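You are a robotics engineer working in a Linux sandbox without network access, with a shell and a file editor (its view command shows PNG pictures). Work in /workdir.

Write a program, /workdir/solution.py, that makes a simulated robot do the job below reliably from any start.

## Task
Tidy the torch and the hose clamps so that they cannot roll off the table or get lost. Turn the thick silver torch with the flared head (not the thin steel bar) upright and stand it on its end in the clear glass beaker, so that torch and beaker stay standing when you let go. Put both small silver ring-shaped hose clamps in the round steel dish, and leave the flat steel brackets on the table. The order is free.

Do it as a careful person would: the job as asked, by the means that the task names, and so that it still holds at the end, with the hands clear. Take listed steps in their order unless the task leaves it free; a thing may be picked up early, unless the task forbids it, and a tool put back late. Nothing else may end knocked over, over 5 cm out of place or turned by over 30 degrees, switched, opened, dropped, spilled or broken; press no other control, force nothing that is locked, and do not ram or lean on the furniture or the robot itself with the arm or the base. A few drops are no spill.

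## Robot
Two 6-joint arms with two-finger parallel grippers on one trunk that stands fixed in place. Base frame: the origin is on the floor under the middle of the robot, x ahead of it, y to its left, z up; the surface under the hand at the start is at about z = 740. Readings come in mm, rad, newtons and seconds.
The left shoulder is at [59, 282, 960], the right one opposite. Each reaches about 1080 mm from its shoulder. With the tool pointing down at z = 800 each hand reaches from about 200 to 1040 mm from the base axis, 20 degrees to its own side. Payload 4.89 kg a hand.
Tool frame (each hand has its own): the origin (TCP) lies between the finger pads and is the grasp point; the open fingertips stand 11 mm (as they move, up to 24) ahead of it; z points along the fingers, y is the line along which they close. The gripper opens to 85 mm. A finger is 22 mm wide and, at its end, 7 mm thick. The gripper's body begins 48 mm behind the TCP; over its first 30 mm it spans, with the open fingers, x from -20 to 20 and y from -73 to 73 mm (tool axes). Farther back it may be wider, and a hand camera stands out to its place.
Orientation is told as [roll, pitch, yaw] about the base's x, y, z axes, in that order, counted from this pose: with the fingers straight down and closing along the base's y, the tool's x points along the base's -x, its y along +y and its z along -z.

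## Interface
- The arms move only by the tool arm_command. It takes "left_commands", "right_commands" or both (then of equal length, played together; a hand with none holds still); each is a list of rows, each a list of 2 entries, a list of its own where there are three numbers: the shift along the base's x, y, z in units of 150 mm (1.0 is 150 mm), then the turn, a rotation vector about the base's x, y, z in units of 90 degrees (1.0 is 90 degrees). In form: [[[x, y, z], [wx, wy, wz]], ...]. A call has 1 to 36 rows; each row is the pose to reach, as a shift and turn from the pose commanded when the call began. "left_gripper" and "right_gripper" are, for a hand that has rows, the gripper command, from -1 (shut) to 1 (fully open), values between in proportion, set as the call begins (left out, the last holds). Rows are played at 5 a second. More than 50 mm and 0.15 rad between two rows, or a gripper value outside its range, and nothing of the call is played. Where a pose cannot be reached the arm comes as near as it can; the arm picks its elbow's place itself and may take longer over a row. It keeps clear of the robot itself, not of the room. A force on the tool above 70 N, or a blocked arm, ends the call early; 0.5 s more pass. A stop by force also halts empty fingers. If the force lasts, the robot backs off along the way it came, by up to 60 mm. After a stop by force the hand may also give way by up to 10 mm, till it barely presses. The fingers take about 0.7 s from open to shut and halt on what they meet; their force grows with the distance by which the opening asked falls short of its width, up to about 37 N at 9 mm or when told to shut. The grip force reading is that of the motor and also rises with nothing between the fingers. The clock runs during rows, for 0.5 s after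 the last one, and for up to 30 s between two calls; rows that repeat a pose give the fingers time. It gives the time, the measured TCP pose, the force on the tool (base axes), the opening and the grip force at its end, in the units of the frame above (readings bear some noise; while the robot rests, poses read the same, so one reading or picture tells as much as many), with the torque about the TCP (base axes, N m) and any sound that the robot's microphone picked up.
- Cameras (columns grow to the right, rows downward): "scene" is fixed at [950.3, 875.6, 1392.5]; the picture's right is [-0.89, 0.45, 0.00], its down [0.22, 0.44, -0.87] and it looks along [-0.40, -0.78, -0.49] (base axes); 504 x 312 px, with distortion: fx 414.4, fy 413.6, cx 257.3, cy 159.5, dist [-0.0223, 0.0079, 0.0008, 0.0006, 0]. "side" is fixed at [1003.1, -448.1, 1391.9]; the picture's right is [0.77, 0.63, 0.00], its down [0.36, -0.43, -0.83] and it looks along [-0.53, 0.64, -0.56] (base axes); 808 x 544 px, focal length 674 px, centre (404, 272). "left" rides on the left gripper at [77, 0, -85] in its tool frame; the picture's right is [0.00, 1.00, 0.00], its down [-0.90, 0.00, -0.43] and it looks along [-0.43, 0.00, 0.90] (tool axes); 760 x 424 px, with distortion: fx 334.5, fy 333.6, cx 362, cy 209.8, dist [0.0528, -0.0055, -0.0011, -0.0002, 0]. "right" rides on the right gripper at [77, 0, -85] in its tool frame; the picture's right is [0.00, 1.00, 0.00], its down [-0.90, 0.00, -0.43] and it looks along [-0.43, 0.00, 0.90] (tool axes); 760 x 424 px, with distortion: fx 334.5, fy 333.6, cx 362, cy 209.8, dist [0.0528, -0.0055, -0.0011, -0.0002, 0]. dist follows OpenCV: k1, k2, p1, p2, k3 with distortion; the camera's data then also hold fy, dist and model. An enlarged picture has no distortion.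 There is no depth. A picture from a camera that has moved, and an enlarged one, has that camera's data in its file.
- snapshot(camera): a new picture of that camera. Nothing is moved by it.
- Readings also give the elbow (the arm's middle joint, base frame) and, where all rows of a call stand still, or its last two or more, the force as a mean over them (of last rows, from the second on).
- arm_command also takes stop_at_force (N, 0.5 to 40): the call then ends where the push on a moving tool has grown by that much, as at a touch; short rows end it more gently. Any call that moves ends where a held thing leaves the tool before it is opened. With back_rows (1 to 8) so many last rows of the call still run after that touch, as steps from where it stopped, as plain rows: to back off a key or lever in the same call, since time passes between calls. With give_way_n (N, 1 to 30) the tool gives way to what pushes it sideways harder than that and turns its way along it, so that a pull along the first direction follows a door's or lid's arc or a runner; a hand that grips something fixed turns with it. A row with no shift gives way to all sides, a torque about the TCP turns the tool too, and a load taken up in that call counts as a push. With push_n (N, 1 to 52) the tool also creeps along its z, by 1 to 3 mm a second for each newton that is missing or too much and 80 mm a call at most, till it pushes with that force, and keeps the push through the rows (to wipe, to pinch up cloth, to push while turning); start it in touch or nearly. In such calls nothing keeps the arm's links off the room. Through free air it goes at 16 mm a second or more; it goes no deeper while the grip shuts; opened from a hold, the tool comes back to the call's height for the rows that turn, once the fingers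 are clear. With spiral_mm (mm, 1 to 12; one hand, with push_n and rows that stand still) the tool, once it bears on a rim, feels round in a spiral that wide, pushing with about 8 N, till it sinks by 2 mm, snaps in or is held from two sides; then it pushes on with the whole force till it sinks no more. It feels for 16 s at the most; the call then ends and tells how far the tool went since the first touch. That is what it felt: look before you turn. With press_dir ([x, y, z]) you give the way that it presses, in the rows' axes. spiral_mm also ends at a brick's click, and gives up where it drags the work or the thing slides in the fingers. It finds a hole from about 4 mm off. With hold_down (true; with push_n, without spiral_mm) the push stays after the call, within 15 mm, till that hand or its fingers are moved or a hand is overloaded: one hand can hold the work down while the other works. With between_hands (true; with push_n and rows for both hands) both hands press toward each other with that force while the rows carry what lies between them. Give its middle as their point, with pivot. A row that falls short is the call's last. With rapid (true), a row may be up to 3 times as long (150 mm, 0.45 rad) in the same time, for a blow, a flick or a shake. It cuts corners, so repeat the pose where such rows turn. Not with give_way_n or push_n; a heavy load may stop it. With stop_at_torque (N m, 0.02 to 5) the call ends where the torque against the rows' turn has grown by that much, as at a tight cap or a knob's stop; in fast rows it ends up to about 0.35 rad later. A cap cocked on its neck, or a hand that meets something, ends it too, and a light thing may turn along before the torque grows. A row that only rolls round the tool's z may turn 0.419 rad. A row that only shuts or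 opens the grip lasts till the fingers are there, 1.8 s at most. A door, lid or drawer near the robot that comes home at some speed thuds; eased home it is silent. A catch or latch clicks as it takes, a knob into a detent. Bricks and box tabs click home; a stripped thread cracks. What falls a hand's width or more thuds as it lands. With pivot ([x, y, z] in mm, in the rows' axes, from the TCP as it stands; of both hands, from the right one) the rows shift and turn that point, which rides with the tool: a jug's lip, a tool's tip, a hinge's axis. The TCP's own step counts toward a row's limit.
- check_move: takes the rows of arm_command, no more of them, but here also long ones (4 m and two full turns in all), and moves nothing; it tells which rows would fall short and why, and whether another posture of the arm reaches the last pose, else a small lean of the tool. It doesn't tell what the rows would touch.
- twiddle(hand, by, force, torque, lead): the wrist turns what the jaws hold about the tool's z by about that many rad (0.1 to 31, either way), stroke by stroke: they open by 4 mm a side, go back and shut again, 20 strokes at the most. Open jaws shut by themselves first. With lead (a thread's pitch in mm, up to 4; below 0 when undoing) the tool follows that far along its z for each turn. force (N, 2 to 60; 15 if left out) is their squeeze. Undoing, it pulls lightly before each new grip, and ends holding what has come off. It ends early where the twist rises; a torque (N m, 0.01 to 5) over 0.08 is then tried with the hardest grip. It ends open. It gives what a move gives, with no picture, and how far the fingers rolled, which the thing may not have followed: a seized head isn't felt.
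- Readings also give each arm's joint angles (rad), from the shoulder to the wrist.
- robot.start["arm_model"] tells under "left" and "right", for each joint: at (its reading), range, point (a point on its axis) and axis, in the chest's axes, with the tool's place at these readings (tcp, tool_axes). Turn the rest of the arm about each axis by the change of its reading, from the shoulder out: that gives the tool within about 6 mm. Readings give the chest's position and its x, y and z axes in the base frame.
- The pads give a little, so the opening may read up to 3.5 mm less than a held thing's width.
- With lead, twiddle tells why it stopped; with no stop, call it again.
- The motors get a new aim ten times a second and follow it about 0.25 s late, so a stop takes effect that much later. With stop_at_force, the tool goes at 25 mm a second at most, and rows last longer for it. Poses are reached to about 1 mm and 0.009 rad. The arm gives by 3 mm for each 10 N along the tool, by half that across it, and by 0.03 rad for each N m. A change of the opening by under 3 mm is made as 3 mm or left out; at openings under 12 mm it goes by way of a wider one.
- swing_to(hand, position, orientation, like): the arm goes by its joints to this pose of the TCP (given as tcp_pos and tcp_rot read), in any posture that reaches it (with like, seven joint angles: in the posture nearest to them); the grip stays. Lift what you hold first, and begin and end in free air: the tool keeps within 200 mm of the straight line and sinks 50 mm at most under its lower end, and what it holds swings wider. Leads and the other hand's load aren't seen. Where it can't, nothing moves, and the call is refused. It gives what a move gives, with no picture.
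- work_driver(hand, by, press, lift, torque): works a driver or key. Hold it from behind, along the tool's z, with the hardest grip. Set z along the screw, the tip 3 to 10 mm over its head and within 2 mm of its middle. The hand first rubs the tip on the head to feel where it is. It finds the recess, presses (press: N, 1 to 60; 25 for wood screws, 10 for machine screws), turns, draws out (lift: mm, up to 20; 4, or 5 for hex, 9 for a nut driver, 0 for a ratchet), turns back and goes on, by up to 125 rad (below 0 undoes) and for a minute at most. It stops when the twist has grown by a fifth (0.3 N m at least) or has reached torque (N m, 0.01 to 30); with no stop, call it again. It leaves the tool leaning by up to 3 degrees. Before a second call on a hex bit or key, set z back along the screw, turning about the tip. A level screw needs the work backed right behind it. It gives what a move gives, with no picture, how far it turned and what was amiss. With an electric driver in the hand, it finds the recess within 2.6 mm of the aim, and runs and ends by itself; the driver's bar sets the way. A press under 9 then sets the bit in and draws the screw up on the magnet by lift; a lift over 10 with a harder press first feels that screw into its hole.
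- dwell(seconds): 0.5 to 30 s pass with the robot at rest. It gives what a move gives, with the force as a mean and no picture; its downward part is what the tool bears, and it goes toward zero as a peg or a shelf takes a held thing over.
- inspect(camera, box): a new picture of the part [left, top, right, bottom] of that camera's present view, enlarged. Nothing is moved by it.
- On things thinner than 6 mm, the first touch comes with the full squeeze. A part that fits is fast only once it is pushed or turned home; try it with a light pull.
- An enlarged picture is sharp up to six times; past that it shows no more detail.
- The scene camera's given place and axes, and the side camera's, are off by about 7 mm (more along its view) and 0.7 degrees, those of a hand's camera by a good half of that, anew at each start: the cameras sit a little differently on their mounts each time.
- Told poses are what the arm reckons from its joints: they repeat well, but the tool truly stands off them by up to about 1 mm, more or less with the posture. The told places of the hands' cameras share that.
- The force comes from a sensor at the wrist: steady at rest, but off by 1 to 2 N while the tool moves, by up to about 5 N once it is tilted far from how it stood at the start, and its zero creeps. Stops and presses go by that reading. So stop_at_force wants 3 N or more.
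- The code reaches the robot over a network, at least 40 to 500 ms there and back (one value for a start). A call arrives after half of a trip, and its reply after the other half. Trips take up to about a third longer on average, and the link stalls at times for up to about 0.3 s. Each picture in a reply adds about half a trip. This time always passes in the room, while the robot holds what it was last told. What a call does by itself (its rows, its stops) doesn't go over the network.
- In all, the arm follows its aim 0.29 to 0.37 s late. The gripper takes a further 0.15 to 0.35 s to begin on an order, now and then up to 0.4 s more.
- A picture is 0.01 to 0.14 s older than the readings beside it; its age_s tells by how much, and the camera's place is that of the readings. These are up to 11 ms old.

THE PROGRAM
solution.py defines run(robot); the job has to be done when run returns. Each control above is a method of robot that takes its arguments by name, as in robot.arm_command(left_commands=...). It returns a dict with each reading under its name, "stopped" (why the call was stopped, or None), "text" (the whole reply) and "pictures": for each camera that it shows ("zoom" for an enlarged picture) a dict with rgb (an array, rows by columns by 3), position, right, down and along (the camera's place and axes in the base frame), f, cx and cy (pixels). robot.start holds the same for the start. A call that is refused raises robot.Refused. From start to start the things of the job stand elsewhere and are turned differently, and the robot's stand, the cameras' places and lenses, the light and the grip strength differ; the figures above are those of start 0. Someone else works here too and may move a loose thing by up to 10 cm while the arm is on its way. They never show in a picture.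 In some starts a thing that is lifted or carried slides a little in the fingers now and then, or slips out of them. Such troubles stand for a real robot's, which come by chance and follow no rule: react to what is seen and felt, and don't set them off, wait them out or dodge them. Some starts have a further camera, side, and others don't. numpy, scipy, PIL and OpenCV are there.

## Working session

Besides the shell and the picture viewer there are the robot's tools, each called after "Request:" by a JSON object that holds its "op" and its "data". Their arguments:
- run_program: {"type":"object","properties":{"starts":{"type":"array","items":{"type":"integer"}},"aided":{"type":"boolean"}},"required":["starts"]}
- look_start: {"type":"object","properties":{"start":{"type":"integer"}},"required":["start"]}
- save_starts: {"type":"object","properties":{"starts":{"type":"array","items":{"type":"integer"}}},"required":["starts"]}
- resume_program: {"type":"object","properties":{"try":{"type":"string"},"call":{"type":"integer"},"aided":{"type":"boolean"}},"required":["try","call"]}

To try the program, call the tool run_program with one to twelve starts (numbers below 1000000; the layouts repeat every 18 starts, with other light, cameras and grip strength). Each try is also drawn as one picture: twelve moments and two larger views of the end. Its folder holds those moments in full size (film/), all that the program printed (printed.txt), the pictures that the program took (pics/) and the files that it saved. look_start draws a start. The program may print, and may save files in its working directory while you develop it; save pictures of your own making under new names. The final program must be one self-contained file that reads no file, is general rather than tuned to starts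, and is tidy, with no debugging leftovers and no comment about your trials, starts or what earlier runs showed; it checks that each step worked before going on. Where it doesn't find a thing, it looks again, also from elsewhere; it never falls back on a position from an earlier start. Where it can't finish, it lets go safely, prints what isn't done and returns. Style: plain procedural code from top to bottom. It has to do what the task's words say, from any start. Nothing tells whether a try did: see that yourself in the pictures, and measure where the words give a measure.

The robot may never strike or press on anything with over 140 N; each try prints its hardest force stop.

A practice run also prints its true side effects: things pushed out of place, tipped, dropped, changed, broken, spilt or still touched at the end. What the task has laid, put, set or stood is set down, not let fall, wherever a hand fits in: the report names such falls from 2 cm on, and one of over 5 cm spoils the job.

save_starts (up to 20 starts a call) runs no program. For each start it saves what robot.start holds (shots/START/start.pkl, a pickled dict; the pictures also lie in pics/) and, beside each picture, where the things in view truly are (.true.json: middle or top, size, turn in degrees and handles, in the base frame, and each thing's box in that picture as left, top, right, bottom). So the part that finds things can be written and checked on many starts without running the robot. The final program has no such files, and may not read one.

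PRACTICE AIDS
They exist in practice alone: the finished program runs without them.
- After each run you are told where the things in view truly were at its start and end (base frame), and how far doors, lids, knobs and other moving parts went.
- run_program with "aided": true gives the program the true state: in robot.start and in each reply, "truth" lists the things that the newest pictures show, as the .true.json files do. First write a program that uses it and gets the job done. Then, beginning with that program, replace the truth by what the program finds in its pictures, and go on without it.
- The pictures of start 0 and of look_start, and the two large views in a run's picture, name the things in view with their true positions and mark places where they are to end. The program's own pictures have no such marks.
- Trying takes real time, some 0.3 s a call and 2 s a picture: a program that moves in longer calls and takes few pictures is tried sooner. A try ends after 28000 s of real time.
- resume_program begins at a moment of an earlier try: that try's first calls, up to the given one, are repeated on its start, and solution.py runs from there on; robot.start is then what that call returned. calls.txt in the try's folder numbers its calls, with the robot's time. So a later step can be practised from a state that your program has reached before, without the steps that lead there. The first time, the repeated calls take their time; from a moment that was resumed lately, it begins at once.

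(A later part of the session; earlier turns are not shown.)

```bash
cd /workdir && cat src/head.py src/motion.py src/job.py
```

```text
"""Put both hose clamps in the steel dish and stand the torch on its head in the glass beaker.

Lengths are in mm and angles in rad, in the base frame. A pose is [x, y, z, yaw, pitch], so the
fingers always close along a level line. A thing is [x, y, z, direction].
"""
import itertools

import cv2
import numpy as np
from scipy import ndimage, optimize, signal
from scipy.spatial.transform import Rotation

UP = np.array([0.0, 0.0, 1.0])
TOOL_DOWN = np.diag([-1.0, 1.0, -1.0])
SIDE = {"left": 1, "right": -1}
OTHER = {"left": "right", "right": "left"}
PARK = {hand: np.array([430.0, 470 * side, 1090, 0, 0]) for hand, side in SIDE.items()}
TABLE = 740.0
AREA = np.array([[230.0, -900.0], [1080.0, 900.0]])     # corners of the area that is searched
CLEAR = 7.0                                             # least gap kept to an obstacle

# Radius and height of each kind of rim, and the cell size with which it is searched for.
RIMS = {"clamp": (19.5, TABLE + 14, 0.7), "raised clamp": (19.5, TABLE + 48, 0.7),
        "clamp in dish": (19.5, TABLE + 26, 0.6), "dish": (74.0, TABLE + 42, 1.6), "beaker": (34.3, TABLE + 95, 1.2)}
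DISH_FLOOR = TABLE + 14
BEAKER_FLOOR = TABLE + 2

# Ways to take a clamp: the hand's turn from the housing's direction, its shift that way, the width held, and a cost.
# The last one pinches the housing with a finger inside the ring, and so needs little room around it.
CLAMP_WAYS = [(0, 0, 41, 0), (0.25, 0, 41, 1), (-0.25, 0, 41, 1), (0.48, 0, 41, 2), (-0.48, 0, 41, 2),
              (np.pi / 2, 4, 46, 9), (np.pi / 2, 23.5, 13, 6.5)]

# Along the torch from its head's face: its radii, its crosswise edges and the places to hold it.
TORCH_LENGTH = 167.0
TORCH_SHAPE = np.array([[0, 42.6, 58.6, 167], [21.7, 21.7, 14.9, 14.9]])
TORCH_LINES = np.array([2.8, 17.8, 20.8, 25.0, 26.6, 30.9, 32.5, 43.0, 66.8, 84.5])
TORCH_HOLD = 125.5
TORCH_WAIST = 106.0
TORCH_SLOPE = 0.055                 # of its axis as it lies
HOLD_BIAS = 2.5                     # how much too far ahead the hand's camera places a held torch

now = {}                            # the latest readings
cameras = {}                        # each hand's camera, in its tool's axes
loads = {"left": [], "right": []}   # balls that cover what each hand holds
obstacles = {}                      # what the hands must not touch: (distance in plan, top)
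clutter = {}                        # low things that they keep away from where they can
places = {}                         # where each kind of thing was seen last
hints = {}                          # where each kind of thing might be, best first
# ---------------------------------------------------------------- arm geometry

def axes(pose):
    """Tool axes, as columns, of one pose or of many."""
    pose = np.asarray(pose, float)
    angles = np.stack([0 * pose[..., 4], pose[..., 4], pose[..., 3]], -1)
    return Rotation.from_euler("xyz", angles).as_matrix() @ TOOL_DOWN


def heading(angle):
    return np.array([np.cos(angle), np.sin(angle), 0.0])


def wrap(angle):
    return (angle + np.pi) % (2 * np.pi) - np.pi


def here(hand):
    _, pitch, yaw = now[hand + "_tcp_rot"]
    return np.array([*now[hand + "_tcp_pos"], yaw, pitch])


def tool(hand):
    """The measured place and axes of a hand's tool."""
    turn = Rotation.from_euler("xyz", now[hand + "_tcp_rot"]).as_matrix()
    return np.array(now[hand + "_tcp_pos"]), turn @ TOOL_DOWN


def raised(pose, height):
    return np.array([pose[0], pose[1], height, pose[3], pose[4]])


def shifted(pose, shift):
    return pose + np.r_[shift, 0, 0]


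def fingertip(opening):
    """How far the fingertips stand ahead of the TCP at this opening."""
    return 11 + 54 * (np.sqrt(1 - ((opening / 2 - 4.8) / 57) ** 2) - 0.75)


def finger_depth(opening, pitch):
    """How far the lowest corner of the fingers lies under the TCP."""
    return fingertip(opening) * np.cos(pitch) + 11 * abs(np.sin(pitch))


def arm_shape(hand, poses):
    """Least margin to the arm's limits (rad) and points of its wrist and forearm, for each pose."""
    side = SIDE[hand]
    base = np.array([60, 420 * side, 960])
    frames = axes(poses)
    x, z = frames[:, :, 0], frames[:, :, 2]
    wrist = poses[:, :3] - 242 * z - base
    swing = np.arctan2(wrist[:, 1], wrist[:, 0])
    swing += side * np.arcsin(np.minimum(134 / np.hypot(wrist[:, 0], wrist[:, 1]), 1))
    out = np.c_[np.cos(swing), np.sin(swing), 0 * swing]
    across = np.cross(UP, out)
    link = np.cross(z, across)
    bend = np.linalg.norm(link, axis=1)
    link /= np.maximum(bend, 1e-6)[:, None]
    knuckle = wrist - 100 * link
    ahead, above = (knuckle * out).sum(1), knuckle[:, 2]
    span = np.hypot(ahead, above)
    elbow = np.arccos(np.clip((span ** 2 - 425 ** 2 - 392 ** 2) / (2 * 425 * 392), -1, 1))
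    shoulder = np.arctan2(ahead, above) - np.arctan2(392 * np.sin(elbow), 425 + 392 * np.cos(elbow))
    roll = np.arctan2((np.cross(link, x) * z).sum(1), -(link * x).sum(1))
    margin = np.min([elbow - 0.2, 2.7 - elbow, 3.0 - abs(roll), bend - 0.35, 1.8 - shoulder], axis=0)
    forearm_end = knuckle + 127 * side * across
    forearm_start = 425 * (np.sin(shoulder)[:, None] * out + np.cos(shoulder)[:, None] * UP)
    points = np.stack([wrist, knuckle, forearm_end, 0.7 * forearm_end + 0.3 * forearm_start], 1)
    return margin, points + base


def margin_of(hand, *poses):
    return arm_shape(hand, np.array(poses))[0].min()


def hand_balls(opening):
    """Balls (x, y, z, radius in the tool frame) that cover the hand; the first two are its pads."""
    half = opening / 2
    pairs = [(0, half + 4, 3, 13), (0, half + 10, -28, 17), (0, half + 16, -55, 20),
             (0, 36, -80, 24), (82, 18, -95, 27)]
    balls = [(x, sign * y, z, r) for x, y, z, r in pairs for sign in (1, -1)]
    return np.array(balls + [(0, 0, z, 46) for z in (-105, -135, -165, -200)], float)


def clearance(hand, poses, opening, load=(), among=obstacles):
    """Least distance of the arm, the hand and the balls of its load from these obstacles."""
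    poses = np.atleast_2d(poses)
    balls = np.array([*hand_balls(opening), *load])
    centres = poses[:, None, :3] + np.einsum("nij,kj->nki", axes(poses), balls[:, :3])
    centres = np.concatenate([centres, arm_shape(hand, poses)[1]], 1)
    radii = np.r_[balls[:, 3], 62, 62, 62, 50]
    gaps = centres[..., 2] - TABLE - radii
    gaps[:, :4] = gaps[:, len(balls) - len(load):len(balls)] = np.inf
    for distance, top in among.values():
        flat = np.maximum(distance(centres[..., :2]), 0)
        gaps = np.minimum(gaps, np.hypot(flat, np.maximum(centres[..., 2] - top, 0)) - radii)
    return gaps.min()


def round_obstacle(centre, radius, top):
    middle = np.array(centre[:2])
    return lambda xy: np.linalg.norm(xy - middle, axis=-1) - radius, top


def path_through(poses, step=35, turn=0.12):
    """Straight pieces through the poses, in steps that start and end gently; without the first pose."""
    pieces = []
    for a, b in zip(poses, poses[1:]):
        change = b - a
        count = int(max(np.linalg.norm(change[:3]) / step, np.hypot(*change[3:]) / turn)) + 1
        shares = np.arange(1, count + 1) / count
        if count > 1:
            shares = np.r_[0.4 / count, shares[:-1], 1 - 0.3 / count, 1]
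        pieces.append(a + shares[:, None] * change)
    return np.concatenate(pieces)


def is_free(hand, poses, opening, load=()):
    """Whether the way through the poses is in reach and clear, or at least no worse than its start."""
    path = path_through(poses, 20)
    if margin_of(hand, *path) < min(0, margin_of(hand, poses[0]) - 0.03):
        return False
    return clearance(hand, path, opening, load) > min(CLEAR, clearance(hand, poses[0], opening, load) - 2)


def route(hand, start, goal, opening, load=()):
    """Poses of a free way from start to goal, or None."""
    if margin_of(hand, goal) < 0 or clearance(hand, goal, opening, load) < CLEAR:
        return None
    short = wrap(goal[3] - start[3])
    top = max(start[2], goal[2])
    for turn in (short, short - np.copysign(2 * np.pi, short)):
        end = np.r_[goal[:3], start[3] + turn, goal[4]]
        middle = (start + end) / 2
        hub = np.r_[0.6 * middle[:2] + 0.4 * PARK[hand][:2], max(top, 1020), middle[3], 0]
        ways = [[start, end]] if min(start[2], goal[2]) > 930 else []
        ways += [[start, raised(start, height), raised(end, height), end] for height in (top, top + 90)]
        ways += [[start, raised(start, max(start[2], height)), hub, raised(end, max(end[2], height)), end]
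                 for height in (930, 860)]
        for way in ways:
            corners = [a for a, b in zip(way[1:], way[2:]) if (a != b).any() and (a != start).any()]
            way = [start, *corners, end]
            if is_free(hand, way, opening, load):
                return way
    return None


# ---------------------------------------------------------------- moving

def rows_for(hand, path):
    """The path as rows of a command, led in gently from where the tool really stands."""
    start, frame = tool(hand)
    turns = Rotation.from_matrix(axes(path) @ frame.T).as_rotvec()
    for before, turn in zip(turns, turns[1:]):
        long_way = turn * (1 - 2 * np.pi / max(np.linalg.norm(turn), 1e-9))
        if np.linalg.norm(long_way - before) < np.linalg.norm(turn - before):
            turn[:] = long_way
    rows = np.stack([(path[:, :3] - start) / 150, turns / (np.pi / 2)], 1)
    count = int(np.linalg.norm(turns[0]) / 0.13) + 1
    return [(rows[0] * share / count).tolist() for share in range(1, count)] + rows.tolist()


def robot_allows(robot, hand, poses):
    """The robot's own verdict on a way, which also covers its body and its other arm."""
    path = path_through(poses, 120, 0.4)
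    path = path[np.unique(np.linspace(0, len(path) - 1, 30).round().astype(int))]
    try:
        reply = robot.check_move(**{hand + "_commands": rows_for(hand, path)})
    except robot.Refused:
        DBG("check refused")
        return False
    DBG("check", reply["text"][:600].replace("\n", " | "), now[hand + "_joint angles"] if hand + "_joint angles" in now else "")
    return "fall short" not in reply["text"]


def follow(robot, hand, poses, step=35, turn=0.12, opening=None, touch=None):
    """Play the way through the poses; True if the hand got to its end."""
    path = path_through(poses, step, turn)
    for part in np.array_split(path, (len(path) + 23) // 24):
        order = {hand + "_commands": rows_for(hand, np.r_[part, part[-1:]])}
        if opening is not None:
            order[hand + "_gripper"] = opening / 42.5 - 1
        if touch:
            order["stop_at_force"] = touch
        try:
            now.update(robot.arm_command(**order))
        except robot.Refused:
            DBG("REFUSED", __import__("sys").exc_info()[1])
            return False
        DBG_move(hand, part[-1])
        miss = here(hand) - part[-1]
        if now["stopped"] or np.linalg.norm(miss[:3]) > 4 or abs(wrap(miss[3:])).max() > 0.03:
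            return False
    return True


def straight(robot, hand, goal, step=20, touch=None):
    start = here(hand)
    end = np.r_[goal[:3], start[3] + wrap(goal[3] - start[3]), goal[4]]
    return follow(robot, hand, [start, end], step, 0.08, touch=touch)


def go(robot, hand, goal, opening=None):
    """Move to the goal by a free way, slowly if something is held; a held thing is never let go."""
    load = loads[hand]
    opening = None if load else opening
    way = route(hand, here(hand), goal, max(opening or 0, now[hand + "_opening"]), load)
    DBG("go", hand, goal, "NO ROUTE" if way is None else len(way))
    if way is None:
        return False
    step, turn = (25, 0.1) if load else (40, 0.125)
    return follow(robot, hand, way, step, turn, opening)


def park(robot, hand):
    if np.linalg.norm(here(hand)[:3] - PARK[hand][:3]) > 10 and not go(robot, hand, PARK[hand], 85):
        straight(robot, hand, raised(here(hand), max(here(hand)[2], 980)))
        go(robot, hand, PARK[hand], 85)


def set_grip(robot, hand, opening):
    """Open or shut the fingers with the hand at rest, and give the opening reached."""
    still = [[[0, 0, 0], [0, 0, 0]]] * 7
    now.update(robot.arm_command(**{hand + "_commands": still, hand + "_gripper": opening / 42.5 - 1}))
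    DBG_move(hand, here(hand))
    return now[hand + "_opening"]


def holding(hand):
    """Whether the fingers still have their load."""
    if loads[hand] and (now[hand + "_opening"] < 6 or "left the tool" in (now["stopped"] or "")):
        print(f"The {hand} hand lost its load, {here(hand)[2] - TABLE:.0f} mm above the table.")
        loads[hand] = []
    return bool(loads[hand])


def let_go(robot, hand, opening):
    set_grip(robot, hand, opening)
    loads[hand] = []


def rise(robot, hand, height):
    return straight(robot, hand, raised(here(hand), max(height, here(hand)[2])), 15)


def feel_down(robot, hand, expected, leeway):
    """Lower the hand till it touches, slowly round the expected height; gives the height or None."""
    pose = here(hand)
    if pose[2] > expected + 25 and not straight(robot, hand, raised(pose, expected + 15), 5, 5):
        return here(hand)[2]
    return None if straight(robot, hand, raised(pose, expected - leeway), 2.5, 4) else here(hand)[2]


def put_back(robot, hand, grip, opening):
    """Set the load, if there is one, down again at the grip's pose; then open the hand and draw it up."""
    for _ in range(2):
        if not holding(hand) or go(robot, hand, raised(grip, grip[2] + 70)):
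            break
        rise(robot, hand, 1020 if holding(hand) else 0)
    for _ in range(3):
        if not holding(hand) or (feel_down(robot, hand, grip[2], 10) or 0) < grip[2] + 15:
            break
    let_go(robot, hand, opening)
    rise(robot, hand, 900)

# ---------------------------------------------------------------- the hose clamps

def clamps_in_dish(robot, expected):
    """The clamps in the dish, judged from three sides unless as many show as expected; None without a dish."""
    dish = find(robot, "dish")
    if dish is None:
        return None
    views = []
    for yaw in (0, 1.2, -1.2):
        hand = look_at(robot, dish, yaw, 250)
        seen = []
        for clamp in glance(robot, hand, "clamp in dish", dish, 90) if hand else ():
            if all(np.linalg.norm(clamp[:2] - other[:2]) > 14 for other in seen):
                seen.append(clamp)
        if len(seen) == expected:
            return seen
        views.append(seen)
    return sorted(views, key=len)[1]


def opening_for(width):
    return min(1.4 * width + 9, 68)


def clamp_grips(hand, clamp, failures):
    """Poses that take the clamp and the widths held, cheapest first; each failure favours another way."""
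    options = []
    favoured = CLAMP_WAYS[(3, 6, 4, 5)[failures - 1]] if failures else None
    pitches = np.radians([0, -8, 8, -15, 15, -22, 22, -30, 30, -38, 38])
    for way, flip, pitch in itertools.product(CLAMP_WAYS, (0, np.pi), pitches):
< truncated lines 346-457 >
... are seen in it; gives how many are there."""
    expected, inside, tried = 0, None, []
    for _ in range(18):
        inside = clamps_in_dish(robot, expected) if inside is None else inside
        DBG("IN DISH", inside)
        if inside is None or len(inside) >= 2:
            break
        clamp = find(robot, "clamp", [other for other in tried if count_near(other, tried) > 4])
        if clamp is None:
            break
        taken = take_clamp(robot, clamp, min(count_near(clamp, tried), 4))
        tried.append(clamp)
        if taken is None:
            continue
        hand, grip, clamp = taken
        opening = opening_for(now[hand + "_opening"])
        done = lay_in_dish(robot, hand, grip, clamp, inside)
        if not done:
            if not holding(hand):
                places["clamp"] = np.r_[here(hand)[:2], clamp[2:]]
            put_back(robot, hand, grip, opening)
        expected, inside = len(inside) + done, None
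    return len((clamps_in_dish(robot, expected) if inside is None else inside) or ())


# ---------------------------------------------------------------- the torch

def torch_grip(torch, station, pitch):
    """The pose that holds the lying torch this far from its head's face, leaning towards its tail."""
    place = torch[:2] - (station - TORCH_LENGTH / 2) * heading(torch[3])[:2]
    return np.r_[place, TABLE + 2 + finger_depth(30, pitch), wrap(torch[3] + np.pi), pitch]


def hold_at(grip, station):
    """How a torch taken at this grip sits in the hand: lean, ahead, aside and drop (see in_hand)."""
    axis = TABLE + 19 - TORCH_SLOPE * (station - TORCH_LENGTH / 2)
    return np.array([grip[4] - np.pi / 2 - TORCH_SLOPE, grip[2] - axis, 0, station])


def torch_balls(hold):
    face, along = in_hand(np.zeros(3), np.eye(3), hold[None])
    return [(*(face[0] + station * along[0]), radius)
            for station, radius in ((14, 26), (40, 23), (65, 18), (90, 18), (152, 18))]


def slant_grips(hand, torch, room):
    """Grips in reach from which the hand can turn the torch upright, this far clear of the clutter."""
    grips = [torch_grip(torch, TORCH_HOLD, pitch) for pitch in np.radians([45, 41, 51])]
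    return [grip for grip in grips if margin_of(hand, grip, raised(grip, 900)) > 0.05
            and clearance(hand, path_through([raised(grip, 900), grip], 20), 52) > CLEAR + 2
            and clearance(hand, grip, 52, among=clutter) > room]


def over_beaker(hold, beaker, yaw, height):
    """The pose that has the held torch upright over the beaker, with its face at this height."""
    lean, ahead, aside, drop = hold
    place = beaker[:2] - (ahead - HOLD_BIAS) * heading(yaw)[:2] - aside * heading(yaw + np.pi / 2)[:2]
    return np.r_[place, height + drop, yaw, lean]


def way_to_beaker(hand, start, hold, beaker):
    """Ways from start to a pose that sees the beaker's rim and from which the torch can go in, best first."""
    options = []
    for yaw, side in itertools.product(np.radians(np.arange(0, 360, 15)), (1, -1)):
        top = over_beaker(hold, beaker, yaw, beaker[2] + 20)
        low = over_beaker(hold, beaker, yaw, BEAKER_FLOOR)
        look = shifted(top, -85 * heading(yaw) + 80 * side * heading(yaw + np.pi / 2))
        poses = [look, top, low, shifted(low, 45 * UP - 75 * heading(yaw))]
        margin = margin_of(hand, *path_through(poses))
        if margin < 0.05 or clearance(hand, path_through(poses[:2]), 30) < CLEAR:
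            continue
        way = route(hand, start, look, 30, torch_balls(hold))
        if way:
            behind = min(places["from edge"]((beaker[:2] + 150 * heading(yaw)[:2])[None])[0], 40) / 40
            length = sum(np.linalg.norm(b[:3] - a[:3]) for a, b in zip(way, way[1:]))
            cost = 0.15 * abs(way[-1][3] - start[3]) + length / 2000 - min(margin, 0.5) - 0.15 * behind
            options.append((cost, way, [np.r_[pose[:3], way[-1][3], pose[4]] for pose in poses[1:]]))
    return [option[1:] for option in sorted(options, key=lambda option: option[0])]


def torch_stays(robot, hand, torch):
    """Whether a look from where the hand is shows the torch lying as before."""
    seen = confirm(robot, hand, "torch", torch, 0.25)
    return seen is not None and np.linalg.norm(seen[:2] - torch[:2]) < 8 and abs(wrap(seen[3] - torch[3])) < 0.08


def grip_torch(robot, hand, torch, station, pitch):
    """Come down to the torch, looking again at each step, then grip and lift it; gives the grip or None."""
    grip = torch_grip(torch, station, pitch)
    above = raised(grip, grip[2] + (80 if pitch > 0.6 else 125))
    if not (go(robot, hand, above, 52) and torch_stays(robot, hand, torch)):
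        return None
    torch = places["torch"]
    grip = torch_grip(torch, station, pitch)
    arrived = all(straight(robot, hand, pose, 5, 5) and torch_stays(robot, hand, torch)
                  for pose in (raised(grip, grip[2] + 45), grip))
    if arrived and 25 < set_grip(robot, hand, 0) < 35:
        loads[hand] = torch_balls(hold_at(grip, station))
        if rise(robot, hand, 880) and holding(hand):
            return grip
    put_back(robot, hand, grip, 52)
    places["torch"] = torch
    return None


def bare_places(shot, torch):
    """Other ways for the torch to lie on bare wood, clear of the edge, the dish and the beaker; nearest first."""
    low, cell = torch[:2] - 260, 2.0
    view, inside = top_view(shot, TABLE, low, low + 520, cell)
    light, warm = against_wood(shot, view)
    bare = ndimage.median_filter((inside & (light > 0.45) & (warm > 0.45)).astype(np.uint8), 3)
    ends = cast(shot, project(shot, torch[:3] + np.outer([-75, 75], heading(torch[3]))), TABLE)
    cv2.line(bare, *((ends[:, 1::-1] - low[::-1]) / cell).astype(int).tolist(), 1, 34)
    free = cell * ndimage.distance_transform_edt(np.pad(bare, 1))[1:-1, 1:-1]
    steps = np.arange(-150, 151, 30)
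    moves = itertools.product(steps, steps, np.radians(np.arange(-180, 180, 15)))
    for x, y, turn in sorted(moves, key=lambda move: np.hypot(*move[:2]) + 50 * abs(move[2]))[1:]:
        target = torch + [x, y, 0, turn]
        spine = target[:2] + np.outer(np.linspace(-84, 84, 8), heading(target[3])[:2])
        on_wood = free[tuple(((spine - low) / cell).astype(int).T)].min() >= 40
        apart = min(distance(spine).min() for distance, _ in obstacles.values()) >= 60
        if on_wood and apart and places["from edge"](spine).min() >= 50:
            yield target


def can_shift(hand, start, end):
    """Whether the hand can take the torch by its waist at one pose and lay it down at the other."""
    for pose in (start, end):
        if margin_of(hand, pose) < 0.05 or not is_free(hand, [raised(pose, 880), pose], 52):
            return False
    way = route(hand, raised(start, 880), raised(end, 880), 30, torch_balls(hold_at(start, TORCH_WAIST)))
    return way is not None and abs(way[-1][3] - start[3]) <= np.pi


def shift_torch(robot, torch, beaker):
    """Lay the torch down nearby, where a hand can take it slantwise; False if there is no such place."""
    viewer = look_at(robot, torch, 0, 400)
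    for target in bare_places(take_picture(robot, viewer), torch) if viewer else ():
        taker, slant = hands_for(target, beaker)[0], torch_grip(target, TORCH_HOLD, np.pi / 4)
        roomy = margin_of(taker, slant) > 0.2 and clearance(taker, slant, 52) > CLEAR + 20
        if not (roomy and slant_grips(taker, target, 10)):
            continue
        for hand, pitch in itertools.product(hands_for(torch, target), (0, 0.3, -0.25)):
            end = torch_grip(target, TORCH_WAIST, pitch)
            if not can_shift(hand, torch_grip(torch, TORCH_WAIST, pitch), end):
                continue
            DBG("shift", hand, pitch, target)
            park(robot, OTHER[hand])
            grip = grip_torch(robot, hand, torch, TORCH_WAIST, pitch)
            if grip is not None:
                arrived = go(robot, hand, raised(end, 880))
                places["torch"] = target if arrived else np.r_[here(hand)[:2], torch[2:]]
                put_back(robot, hand, end if arrived else grip, 52)
            return True
    return False


def measure_hold(robot, hand, hold):
    """How the torch sits in the hand now, as it may have slid; None if it cannot be made out."""
    tcp, frame = tool(hand)
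    face, along = in_hand(tcp, frame, hold[None])
    shot = take_picture(robot, hand, face[0] + 58 * along[0], 55)

    def outline(tries):
        return torch_outline(shot, *in_hand(tcp, frame, tries))

    fits = [best_fit(shot, outline, hold + [sag, 0, 0, 0], [0.06, 4, 2, 14], 0.003)
            for sag in np.arange(-0.2, 0.65, 0.1)]
    best, score = max(fits, key=lambda fit: fit[1] - 0.1 * abs(fit[0][0] - hold[0]))
    DBG("hold", best * [57.3, 1, 1, 1], score, [round(float(f[1]), 2) for f in fits])
    if score < 0.25:
        return None
    loads[hand] = torch_balls(best)
    return best


def lower_into_beaker(robot, hand, hold, beaker):
    """From the pose that sees the rim: put the torch in, and let go once it stands on the beaker's floor."""
    yaw = here(hand)[3]
    for _ in range(4):
        if not straight(robot, hand, over_beaker(hold, beaker, yaw, beaker[2] + 20), 15):
            return False
        before, hold = hold, measure_hold(robot, hand, hold)
        if hold is None:
            return False
        if (abs(hold - before) < [0.025, 2.5, 2.5, 5]).all():
            break
    hold = (hold + before) / 2
    straight(robot, hand, over_beaker(hold, beaker, yaw, beaker[2] + 14))
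    if not straight(robot, hand, over_beaker(hold, beaker, yaw, beaker[2] - 30), 3.5, 4):
        return False
    rim = confirm(robot, hand, "beaker", beaker, 0.36)
    if rim is None or np.linalg.norm(rim[:2] - beaker[:2]) > 7:
        return False
    touched = feel_down(robot, hand, BEAKER_FLOOR + hold[3], 16)
    DBG("touched", touched, BEAKER_FLOOR + hold[3])
    if touched is None or touched > BEAKER_FLOOR + hold[3] + 20 or not holding(hand):
        return False
    let_go(robot, hand, 50)
    straight(robot, hand, shifted(here(hand), 45 * UP - 75 * heading(yaw)), 12)
    return True


def carry_to_beaker(robot, hand, hold):
    """Turn the held torch upright, and stand it in the beaker; True if it was let go there."""
    beaker = places["beaker"]
    for attempt in range(5):
        seen = measure_hold(robot, hand, hold)
        hold = hold if seen is None else seen
        if hold[3] < TORCH_HOLD - 12 or (seen is None and attempt == 0):
            return False
        ways = way_to_beaker(hand, here(hand), hold, beaker)[:6]
        way = next((way for way, rest in ways if robot_allows(robot, hand, way + rest)), None)
        if way is None:
            return False
        if follow(robot, hand, way, 25, 0.1) and holding(hand):
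            seen = measure_hold(robot, hand, hold)
            hold = hold if seen is None else seen
            rim = confirm(robot, hand, "beaker", beaker, 0.55)
            if rim is None:
                beaker = find_again(robot, hand, "beaker")
            elif seen is not None and lower_into_beaker(robot, hand, hold, rim):
                return True
            elif holding(hand):
                rise(robot, hand, rim[2] + hold[3] + 25)
        if beaker is None or not holding(hand):
            return False
    return False


def torch_stands(robot):
    """Whether a slanting look shows the torch upright inside the standing beaker."""
    for _ in range(2):
        beaker = places["beaker"]
        obstacles["torch"] = round_obstacle(beaker, 32, BEAKER_FLOOR + TORCH_LENGTH + 3)
        hand = hands_near(beaker)[0]
        park(robot, OTHER[hand])
        turns = np.radians(sorted(np.arange(-180, 180, 30), key=abs))
        poses = [view_pose(hand, beaker, here(hand)[3] + turn, -0.65, 240) for turn in turns]
        views = 0
        for pose in poses:
            if views == 3 or not go(robot, hand, pose, 85):
                continue
            views += 1
            rim = confirm(robot, hand, "beaker", beaker, 0.4)
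            if rim is None:
                continue
            shot = take_picture(robot, hand, rim - [0, 0, 10, 0], 100)
            _, score = best_fit(shot, lambda tries: torch_outline(shot, *standing(tries)), rim[:2], [13, 13])
            DBG("stands", score)
            if score > 0.3:
                return True
        if find(robot, "beaker") is None or np.linalg.norm(places["beaker"][:2] - beaker[:2]) < 8:
            break
    return False


def tidy_torch(robot):
    """Stand the torch in the beaker; True once it is seen to stand there."""
    shifts = 0
    for _ in range(14):
        beaker = find(robot, "beaker")
        torch = None if beaker is None else find(robot, "torch")
        if torch is None:
            return False
        obstacles.pop("torch", None)
        options = ((hand, grip) for hand in hands_for(torch, beaker)
                   for grip in slant_grips(hand, torch, 0 if shifts < 3 else -12)
                   if way_to_beaker(hand, raised(grip, 880), hold_at(grip, TORCH_HOLD), beaker))
        for hand, grip in options:
            park(robot, OTHER[hand])
            way = route(hand, here(hand), raised(grip, grip[2] + 80), 85)
            DBG("torch grip", hand, grip, way is not None, clearance(hand, grip, 52, among=clutter))
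            if way and robot_allows(robot, hand, way + [raised(way[-1], grip[2])]):
                break
        else:
            if shift_torch(robot, torch, beaker):
                shifts += 1
            elif shifts < 3:
                shifts = 3
            else:
                return False
            continue
        grip = grip_torch(robot, hand, torch, TORCH_HOLD, grip[4])
        if grip is None:
            continue
        placed = carry_to_beaker(robot, hand, hold_at(grip, TORCH_HOLD))
        over_it = np.linalg.norm(here(hand)[:2] - places["beaker"][:2]) < 120
        if not placed:
            if not holding(hand):
                places["torch"] = np.r_[here(hand)[:2], torch[2:]]
            put_back(robot, hand, grip, 52)
        if (placed or over_it) and not holding(hand) and torch_stands(robot):
            return True
    return False


# ---------------------------------------------------------------- the job

def run(robot):
    now.update(robot.start)
    for memory in (obstacles, clutter, places, hints):
        memory.clear()
    for hand in SIDE:
        loads[hand] = []
        learn_camera(hand, robot.start["pictures"][hand])
    survey(robot)
    find(robot, "beaker")
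    clamps = tidy_clamps(robot)
    upright = tidy_torch(robot)
    for hand in SIDE:
        park(robot, hand)
    DBG("END", clamps, upright)
    if clamps < 2:
        print(f"Not done: only {clamps} of the 2 hose clamps could be seen in the dish.")
    if not upright:
        print("Not done: the torch could not be seen standing in the beaker.")
    if clamps >= 2 and upright:
        print("Done: both hose clamps lie in the dish and the torch stands in the beaker.")
```

```bash
cd /workdir && sed -n 1,150p src/job.py
```

```text
# ---------------------------------------------------------------- the hose clamps

def clamps_in_dish(robot, expected):
    """The clamps in the dish, judged from three sides unless as many show as expected; None without a dish."""
    dish = find(robot, "dish")
    if dish is None:
        return None
    views = []
    for yaw in (0, 1.2, -1.2):
        hand = look_at(robot, dish, yaw, 250)
        seen = []
        for clamp in glance(robot, hand, "clamp in dish", dish, 90) if hand else ():
            if all(np.linalg.norm(clamp[:2] - other[:2]) > 14 for other in seen):
                seen.append(clamp)
        if len(seen) == expected:
            return seen
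        views.append(seen)
    return sorted(views, key=len)[1]


def opening_for(width):
    return min(1.4 * width + 9, 68)


def clamp_grips(hand, clamp, failures):
    """Poses that take the clamp and the widths held, cheapest first; each failure favours another way."""
    options = []
    favoured = CLAMP_WAYS[(3, 6, 4, 5)[failures - 1]] if failures else None
    pitches = np.radians([0, -8, 8, -15, 15, -22, 22, -30, 30, -38, 38])
    for way, flip, pitch in itertools.product(CLAMP_WAYS, (0, np.pi), pitches):
        turn, shift, width, cost = way
        yaw = wrap(clamp[3] + turn + flip)
        middle = clamp[:3] + shift * heading(clamp[3])
        pads = axes([0, 0, 0, yaw, pitch])[:, 2] * (fingertip(width) + 4) + 9 * np.sin(pitch) * heading(yaw)
        tips = clamp[2] - (7.5 if width > 30 else 10.5)
        grip = np.r_[middle[:2] - pads[:2], tips + finger_depth(width, pitch), yaw, pitch]
        margin = margin_of(hand, grip, raised(grip, 860))
        if margin > 0.04 and clearance(hand, grip, opening_for(width)) > CLEAR:
            room = min(clearance(hand, grip, opening_for(width), among=clutter), 6) * (0.8 if width > 30 else 0.4)
            cost += 14 * abs(pitch) - room - 6 * min(margin, 0.3) + 0.3 * abs(yaw) - 12 * (way is favoured)
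            options.append((cost, grip, width))
    return [option[1:] for option in sorted(options, key=lambda option: option[0])]


def reach_over_clamp(robot, clamp, failures):
    """Bring an open hand over the clamp; gives the hand, the grip under it and its width, or None."""
    for hand in hands_for(clamp, places["dish"]):
        park(robot, OTHER[hand])
        for grip, width in clamp_grips(hand, clamp, failures)[:8]:
            way = route(hand, here(hand), raised(grip, grip[2] + 60), 85)
            DBG("clamp grip", hand, grip, width, way is not None, clearance(hand, grip, opening_for(width), among=clutter))
            if way and robot_allows(robot, hand, way + [raised(way[-1], grip[2])]):
                return (hand, grip, width) if follow(robot, hand, way, 40, 0.125, 66) else None
    return None


def take_clamp(robot, clamp, failures):
    """Grip and lift the clamp; gives the hand, its pose at the grip and the clamp as it lay, or None."""
    for _ in range(2):
        reached = reach_over_clamp(robot, clamp, failures)
        if reached is None:
            return None
        hand, grip, width = reached
        before, clamp = clamp, confirm(robot, hand, "clamp", clamp, 0.52)
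        if clamp is None:
            return None
        grip = shifted(grip, clamp[:3] - before[:3])
        if abs(wrap(clamp[3] - before[3])) < (0.35 if width > 30 else 0.15):
            break
    if go(robot, hand, raised(grip, grip[2] + 45), opening_for(width)):
        straight(robot, hand, grip, 5, 5)
    arrived = np.linalg.norm(here(hand)[:3] - grip[:3]) < (2.5 if width > 30 else 5.5)
    if arrived and abs(set_grip(robot, hand, 0) - width - 1) < 7:
        loads[hand] = [(*(clamp[:3] - 5 * UP - grip[:3]) @ axes(grip), 30)]
        if rise(robot, hand, 860) and holding(hand):
            return hand, grip, clamp
    put_back(robot, hand, grip, opening_for(width))
    return None


def spot_in_dish(hand, grip, clamp, dish, others):
    """The pose in which the held clamp lies on the dish's floor, beside the others, or None."""
    offset = clamp[:2] + 4 * heading(clamp[3])[:2] - grip[:2]
    options = []
    for yaw, sign in itertools.product(np.radians(np.arange(-180, 180, 15)), (1, -1)):
        middle = dish[:2] + 28 * sign * heading(yaw)[:2]
        turned = Rotation.from_euler("z", yaw - grip[3]).apply([*offset, 0])
        pose = np.r_[middle - turned[:2], grip[2] + DISH_FLOOR + 10 - clamp[2], yaw, grip[4]]
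        room = min([np.linalg.norm(middle - other[:2] - 4 * heading(other[3])[:2]) for other in others] + [55])
        margin = margin_of(hand, pose, raised(pose, 880))
        options.append((abs(wrap(yaw - here(hand)[3])) - room - 5 * min(margin, 0.3), pose))
    others_only = {name: obstacle for name, obstacle in obstacles.items() if name != "dish"}
    for _, pose in sorted(options, key=lambda option: option[0]):
        if margin_of(hand, pose) > 0 and clearance(hand, pose, 56, among=others_only) > CLEAR \
                and route(hand, here(hand), raised(pose, 880), 56, loads[hand]):
            return pose
    return None


def lower_into_dish(robot, hand, spot, dish):
    """From over the spot: come down, looking at the dish on the way, and let go once the clamp touches its floor."""
    for height, least in ((880, 0.45), (spot[2] + 42, 0.3)):
        if not straight(robot, hand, raised(spot, height), 10, 6):
            return False
        seen = confirm(robot, hand, "dish", dish, least)
        if seen is None:
            return False
        spot, dish = shifted(spot, seen[:3] - dish[:3]), seen
    straight(robot, hand, raised(spot, here(hand)[2]))
    touched = feel_down(robot, hand, spot[2] + 2, 9) if holding(hand) else None
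    DBG("touched", touched, spot[2])
    if touched is None or touched > spot[2] + 17 or not holding(hand):
        return False
    let_go(robot, hand, now[hand + "_opening"] + 11)
    rise(robot, hand, 880)
    return True


def lay_in_dish(robot, hand, grip, clamp, others):
    """Carry the held clamp to the dish, wherever that is by now, and set it down there; True if that was done."""
    before = dish = places["dish"]
    for _ in range(4):
        spot = spot_in_dish(hand, grip, clamp, dish, [other + dish - before for other in others])
        DBG("spot", spot)
        if spot is None:
            return False
        if go(robot, hand, raised(spot, 880)) and lower_into_dish(robot, hand, spot, dish):
            return True
        if not (holding(hand) and rise(robot, hand, 880)):
            return False
        dish = find_again(robot, hand, "dish")
        if dish is None or not holding(hand):
            return False
    return False


def count_near(thing, others):
    return sum(np.linalg.norm(thing[:2] - other[:2]) < 5 for other in others)


def tidy_clamps(robot):
    """Bring clamps to the dish till two are seen in it; gives how many are there."""
    expected, inside, tried = 0, None, []
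    for _ in range(18):
        inside = clamps_in_dish(robot, expected) if inside is None else inside
        DBG("IN DISH", inside)
        if inside is None or len(inside) >= 2:
            break
        clamp = find(robot, "clamp", [other for other in tried if count_near(other, tried) > 4])
```

```bash
cd /workdir && diff -r src_v2 src; ls runs | tail -30
```

```text
diff -r src_v2/circles.py src/circles.py
38,39c38,40
<     if kind == "clamp":
<         scores *= cv2.blur(against_wood(shot, view)[0], (int(radius / cell),) * 2) > 0.25
---
>     if kind in ("clamp", "raised clamp"):
>         bright = cv2.dilate(against_wood(shot, view)[0], np.ones((9, 9), np.uint8)) > 0.4
>         scores *= cv2.blur(bright.astype(np.float32), (int(2 * radius / cell),) * 2) > 0.3
diff -r src_v2/fit.py src/fit.py
77c77
<         return [curves for radius, height in rims for curves in rim_outline(centres, radius, height)]
---
>         return [rim_outline(np.c_[centres, np.full(len(centres), height)], radius) for radius, height in rims]
85,87c85,86
< def rim_outline(centres, radius, height):
<     rim = radius * np.array([heading(angle) for angle in np.linspace(0, 2 * np.pi, 73)])
<     return [np.c_[centres, np.full(len(centres), height)][:, None, None] + rim]
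---
> def rim_outline(centres, radius):
>     return centres[:, None, None] + radius * np.array([heading(angle) for angle in np.linspace(0, 2 * np.pi, 73)])
90,91c89,90
< def housing_of(shot, centre):
<     """The direction of a clamp's screw housing, which shows as a knot of edges beside the band, and its score."""
---
> def with_housing(shot, centre, score):
>     """The clamp with this rim, and the rim's score if the screw's housing shows as a knot of edges beside it."""
95,96c94,95
<     angles, scores = np.radians(np.arange(0, 360, 4)), []
<     for angle in angles:
---
> 
>     def box(angle):
98,99c97,109
<         scores.append(busy[(abs(out - 25) < 3.5) & (abs(aside) < 12)].mean())
<     return angles[np.argmax(scores)], max(scores)
---
>         return (abs(out - 25) < 3.5) & (abs(aside) < 12)
> 
>     knot, direction = max((busy[box(angle)].mean(), angle) for angle in np.radians(np.arange(0, 360, 4)))
>     light = np.median(against_wood(shot, view[(abs(x) < 21) & (abs(y) < 21)])[0])
>     DBG("clamp", centre, direction, "rim", score, "housing", knot, "light", light, np.median(view[box(direction)]))
>     steel = light > 0.3 or np.median(view[box(direction)]) > 45
>     return np.r_[centre, direction], score if knot > 0.35 and steel else 0
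> 
> 
> def measure_clamp_in_dish(shot, guess):
>     radius, height, _ = RIMS["clamp in dish"]
>     centre, score = fit_rims(shot, [(radius, height)], guess, 8)
>     return with_housing(shot, np.r_[centre, height], score)
103,110c113,129
<     centre, score = fit_rims(shot, [(RIMS["clamp"][0], guess[2])], guess, 8)
<     centre = np.r_[centre, guess[2]]
<     direction, housing = housing_of(shot, centre)
<     around = top_view(shot, centre[2], centre[:2] - 21, centre[:2] + 21, 1.0)[0]
<     light = np.median(against_wood(shot, around)[0])
<     DBG("clamp", centre, direction, "rim", score, "housing", housing, "light", light)
<     shiny = light > 0.3 or guess[2] > DISH_FLOOR + 6
<     return np.r_[centre, direction], score if housing > 0.35 and shiny else 0
---
>     """The clamp near the guess; the size and shape of its rim tell whether it lies or leans on something."""
>     radius, height, _ = RIMS["clamp"]
>     start = cast(shot, project(shot, guess[:3]), height)
>     level, score = fit_rims(shot, [(radius, height)], start, 8)
>     steps = np.array([[1, 0, 0], [0, 1, 0], (shot["place"] - start) / (shot["place"][2] - height)])
> 
>     def outline(tries):
>         tilts = Rotation.from_rotvec(np.c_[tries[:, 3:], np.zeros(len(tries))]).inv().as_matrix()
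>         return [(start + tries[:, :3] @ steps)[:, None, None] + rim_outline(np.zeros((1, 3)), radius) @ tilts[:, None]]
> 
>     fits = [best_fit(shot, outline, [0, 0, rise, 0, 0], spread, 0.01)
>             for rise, spread in ((28, [7, 7, 28, 0.05, 0.05]), (8, [5, 5, 10, 0.45, 0.45]))]
>     change, propped = max(fits, key=lambda fit: fit[1])
>     DBG("lifted", change, propped, score)
>     if propped > max(score + 0.04, 0.74) and (change[2] > 5 or score < 0.6):
>         return with_housing(shot, start + [*change[:2], max(change[2], 0)] @ steps, propped)
>     return with_housing(shot, np.r_[level, height], score)
128c147
<     """The lying torch near the guess, with its head either way round."""
---
>     """The lying torch near the guess; its score is low unless the head fits clearly better at one end."""
139c158
<     return np.array([x, y, guess[2], wrap(yaw)]), score if score > min(fits)[0] + 0.08 else 0
---
>     return np.array([x, y, guess[2], wrap(yaw)]), min(score, 0.22 + score - min(fits)[0])
143c162
< MEASURES = {"clamp": (42, measure_clamp, 0.6), "clamp in dish": (42, measure_clamp, 0.6),
---
> MEASURES = {"clamp": (42, measure_clamp, 0.6), "clamp in dish": (42, measure_clamp_in_dish, 0.6),
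diff -r src_v2/head.py src/head.py
23,24c23,24
< RIMS = {"clamp": (19.5, TABLE + 14, 0.7), "clamp in dish": (19.5, TABLE + 26, 0.6),
<         "dish": (74.0, TABLE + 42, 1.6), "beaker": (34.3, TABLE + 95, 1.2)}
---
> RIMS = {"clamp": (19.5, TABLE + 14, 0.7), "raised clamp": (19.5, TABLE + 48, 0.7),
>         "clamp in dish": (19.5, TABLE + 26, 0.6), "dish": (74.0, TABLE + 42, 1.6), "beaker": (34.3, TABLE + 95, 1.2)}
26a27,31
> 
> # Ways to take a clamp: the hand's turn from the housing's direction, its shift that way, the width held, and a cost.
> # The last one pinches the housing with a finger inside the ring, and so needs little room around it.
> CLAMP_WAYS = [(0, 0, 41, 0), (0.25, 0, 41, 1), (-0.25, 0, 41, 1), (0.48, 0, 41, 2), (-0.48, 0, 41, 2),
>               (np.pi / 2, 4, 46, 9), (np.pi / 2, 23.5, 13, 6.5)]
diff -r src_v2/job.py src/job.py
21a22,25
> def opening_for(width):
>     return min(1.4 * width + 9, 68)
> 
> 
23c27
<     """Poses that take the clamp by its band from outside, cheapest first; each failure favours another turn."""
---
>     """Poses that take the clamp and the widths held, cheapest first; each failure favours another way."""
25,27c29
<     turns = {0: 0, 0.25: 1, -0.25: 1, 0.48: 2, -0.48: 2, np.pi / 2: 9}
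<     if failures:
<         turns[(0.48, -0.48, np.pi / 2)[failures - 1]] = -10
---
>     favoured = CLAMP_WAYS[(3, 6, 4, 5)[failures - 1]] if failures else None
29c31,32
<     for (turn, turn_cost), flip, pitch in itertools.product(turns.items(), (0, np.pi), pitches):
---
>     for way, flip, pitch in itertools.product(CLAMP_WAYS, (0, np.pi), pitches):
>         turn, shift, width, cost = way
31,33c34,37
<         middle = clamp[:3] + (4 * heading(clamp[3]) if turn > 1 else 0)
<         pads = axes([0, 0, 0, yaw, pitch])[:, 2] * (fingertip(41) + 4) + 9 * np.sin(pitch) * heading(yaw)
<         grip = np.r_[middle[:2] - pads[:2], TABLE + 6.5 + finger_depth(41, pitch), yaw, pitch]
---
>         middle = clamp[:3] + shift * heading(clamp[3])
>         pads = axes([0, 0, 0, yaw, pitch])[:, 2] * (fingertip(width) + 4) + 9 * np.sin(pitch) * heading(yaw)
>         tips = clamp[2] - (7.5 if width > 30 else 10.5)
>         grip = np.r_[middle[:2] - pads[:2], tips + finger_depth(width, pitch), yaw, pitch]
35,38c39,43
<         if margin > 0.04 and clearance(hand, grip, 66) > CLEAR:
<             room = min(clearance(hand, grip, 66, among=clutter), 6)
<             options.append((turn_cost + 14 * abs(pitch) - 0.8 * room - 6 * min(margin, 0.3) + 0.3 * abs(yaw), grip))
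<     return [grip for _, grip in sorted(options, key=lambda option: option[0])]
---
>         if margin > 0.04 and clearance(hand, grip, opening_for(width)) > CLEAR:
>             room = min(clearance(hand, grip, opening_for(width), among=clutter), 6) * (0.8 if width > 30 else 0.4)
>             cost += 14 * abs(pitch) - room - 6 * min(margin, 0.3) + 0.3 * abs(yaw) - 12 * (way is favoured)
>             options.append((cost, grip, width))
>     return [option[1:] for option in sorted(options, key=lambda option: option[0])]
42c47
<     """Bring an open hand over the clamp; gives the hand and the grip under it, or None."""
---
>     """Bring an open hand over the clamp; gives the hand, the grip under it and its width, or None."""
45c50
<         for grip in clamp_grips(hand, clamp, failures)[:8]:
---
>         for grip, width in clamp_grips(hand, clamp, failures)[:8]:
47c52
<             DBG("clamp grip", hand, grip, way is not None, clearance(hand, grip, 66, among=clutter))
---
>             DBG("clamp grip", hand, grip, width, way is not None, clearance(hand, grip, opening_for(width), among=clutter))
49c54
<                 return (hand, grip) if follow(robot, hand, way, 40, 0.125, 66) else None
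---
>                 return (hand, grip, width) if follow(robot, hand, way, 40, 0.125, 66) else None
59c64
<         hand, grip = reached
---
>         hand, grip, width = reached
63,64c68,69
<         grip[:2] += clamp[:2] - before[:2]
<         if abs(wrap(clamp[3] - before[3])) < 0.35:
---
>         grip = shifted(grip, clamp[:3] - before[:3])
>         if abs(wrap(clamp[3] - before[3])) < (0.35 if width > 30 else 0.15):
66,68c71,75
<     arrived = straight(robot, hand, raised(grip, grip[2] + 45)) and straight(robot, hand, grip, 5, 5)
<     if arrived and 35 < set_grip(robot, hand, 0) < 54:
<         loads[hand] = [(0, 0, 20, 30)]
---
>     if go(robot, hand, raised(grip, grip[2] + 45), opening_for(width)):
>         straight(robot, hand, grip, 5, 5)
>     arrived = np.linalg.norm(here(hand)[:3] - grip[:3]) < (2.5 if width > 30 else 5.5)
>     if arrived and abs(set_grip(robot, hand, 0) - width - 1) < 7:
>         loads[hand] = [(*(clamp[:3] - 5 * UP - grip[:3]) @ axes(grip), 30)]
71c78
<     put_back(robot, hand, grip, 66)
---
>     put_back(robot, hand, grip, opening_for(width))
82c89
<         pose = np.r_[middle - turned[:2], grip[2] + DISH_FLOOR - TABLE - 4, yaw, grip[4]]
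---
>         pose = np.r_[middle - turned[:2], grip[2] + DISH_FLOOR + 10 - clamp[2], yaw, grip[4]]
138c145
<     for _ in range(12):
---
>     for _ in range(18):
143c150
<         clamp = find(robot, "clamp", [other for other in tried if count_near(other, tried) > 3])
---
>         clamp = find(robot, "clamp", [other for other in tried if count_near(other, tried) > 4])
146c153
<         taken = take_clamp(robot, clamp, min(count_near(clamp, tried), 3))
---
>         taken = take_clamp(robot, clamp, min(count_near(clamp, tried), 4))
150a158
>         opening = opening_for(now[hand + "_opening"])
155c163
<             put_back(robot, hand, grip, 66)
---
>             put_back(robot, hand, grip, opening)
diff -r src_v2/motion.py src/motion.py
233c233
<     if loads[hand] and (now[hand + "_opening"] < 22 or "left the tool" in (now["stopped"] or "")):
---
>     if loads[hand] and (now[hand + "_opening"] < 6 or "left the tool" in (now["stopped"] or "")):
diff -r src_v2/search.py src/search.py
73c73,75
<     guesses = guesses_in(take_picture(robot, hand, spot, half), kind)
---
>     shot = take_picture(robot, hand, spot, half)
>     guesses = guesses_in(shot, kind) + (guesses_in(shot, "raised clamp") if kind == "clamp" else [])
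>     guesses.sort(key=lambda guess: -guess[0])
78c80
<                    if (np.linalg.norm(guess[:2] - places["dish"][:2]) < 60) == (kind == "clamp in dish")]
---
>                    if (np.linalg.norm(guess[:2] - places["dish"][:2]) < 72) == (kind == "clamp in dish")]
Only in src: test.py
011_start771037
011_start94016
012_start94016
013_start200000
013_start201801
013_start203602
013_start205403
013_start207204
013_start209005
013_start210806
013_start212607
013_start214408
014_start216209
014_start218010
014_start219811
014_start221612
014_start223413
014_start225214
014_start227015
014_start228816
014_start230617
015_start13
015_start4
015_start7
016_start0
016_start12
016_start13
016_start16
016_start2
016_start9
```

```bash
cd /workdir && cat src/dbg.py src/test.py; ls runs/016_start12; grep -n -i "stop" runs/016_start12/calls.txt | head -40; wc runs/016_start12/printed.txt
```

```text
import json as _json, time as _time
_F = open('dbg.txt', 'w')
_N = [0]
def _r(x):
    if isinstance(x, (np.ndarray, np.floating, float)): return np.round(x, 2).tolist()
    if isinstance(x, (list, tuple)): return [_r(y) for y in x]
    return x
def DBG(*a):
    print(now.get('t'), *[_r(x) for x in a], file=_F, flush=True)
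def DBG_move(h, goal):
    r = now
    ex = [l[:150] for l in r['text'].split('\n') if not l.startswith(('t:', 'left_', 'right_', 'chest', 'left joints', 'right joints', 'stopped'))]
    DBG('  mv', h, goal, r[h + '_tcp_pos'], 'F', r[h + '_wrist_force'], 'o', r[h + '_opening'], (r['stopped'] or '')[:90], ex or '')
def DBG_pic(h, reply, target):
    _N[0] += 1
    tr = [(t['name'][-6:], t['centre'], t['yaw'], t['tilt']) for t in reply.get('truth', []) if t['name'] in ('torch', 'hose clamp', 'parts dish', 'measuring beaker')]
    DBG('  pic', _N[0], h, None if target is None else np.round(target), tr or '')
_lay, _drops = lay_in_dish, [0]
def lay_in_dish(robot, hand, grip, clamp, others):
    rng = np.random.default_rng(int(np.asarray(robot.start["pictures"]["scene"]["rgb"], float).sum()) + _drops[0])
    if "truth" not in now or _drops[0] >= 4 or (_drops[0] >= 2 and not others):
        return _lay(robot, hand, grip, clamp, others)
    _drops[0] += 1
    home = _home.setdefault("xy", np.array([(clamp[0] + 5) // 50 * 50 + 19, 0.0]))
    if "y" not in _home:
        second = abs(clamp[0] - home[0]) > 15
        _home["xy"] = home = clamp[:2] + ([-30, 65] if second else [0, 0]); _home["y"] = 1
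    u = rng.uniform()
    if u < 0.6: target = home + [-125, -25] + rng.uniform(-1, 1, 2) * [35, 60]
    elif u < 0.75: target = home + [-20, -180] + rng.uniform(-1, 1, 2) * 35
    elif u < 0.85: target = home + [100, 0] + rng.uniform(-1, 1, 2) * 25
    else: target = home + [15, -20] + rng.uniform(-1, 1, 2) * [50, 90]
    pose = here(hand); pose[:2] = target + grip[:2] - clamp[:2]; pose[2] = 880
    go(robot, hand, pose)
    let_go(robot, hand, now[hand + "_opening"] + 12)
    DBG("DROPPED", round(u, 2), target - home, [(t["centre"], t["yaw"], t["tilt"]) for t in now.get("truth", []) if t["name"] == "hose clamp"])
    return False
_home = {}
def tidy_torch(robot):
    return True
calls.txt
dbg.txt
film
film.png
map.png
pics
printed.txt
solution.py
  2  26 118 runs/016_start12/printed.txt
```

```bash
cd /workdir && grep -n -E "STOP|clamp grip|DROP|lost|left the|^pic|IN DISH" runs/016_start12/printed.txt | cut -c1-260 | head -120
```

```text
1:The left hand lost its load, 120 mm above the table.
```

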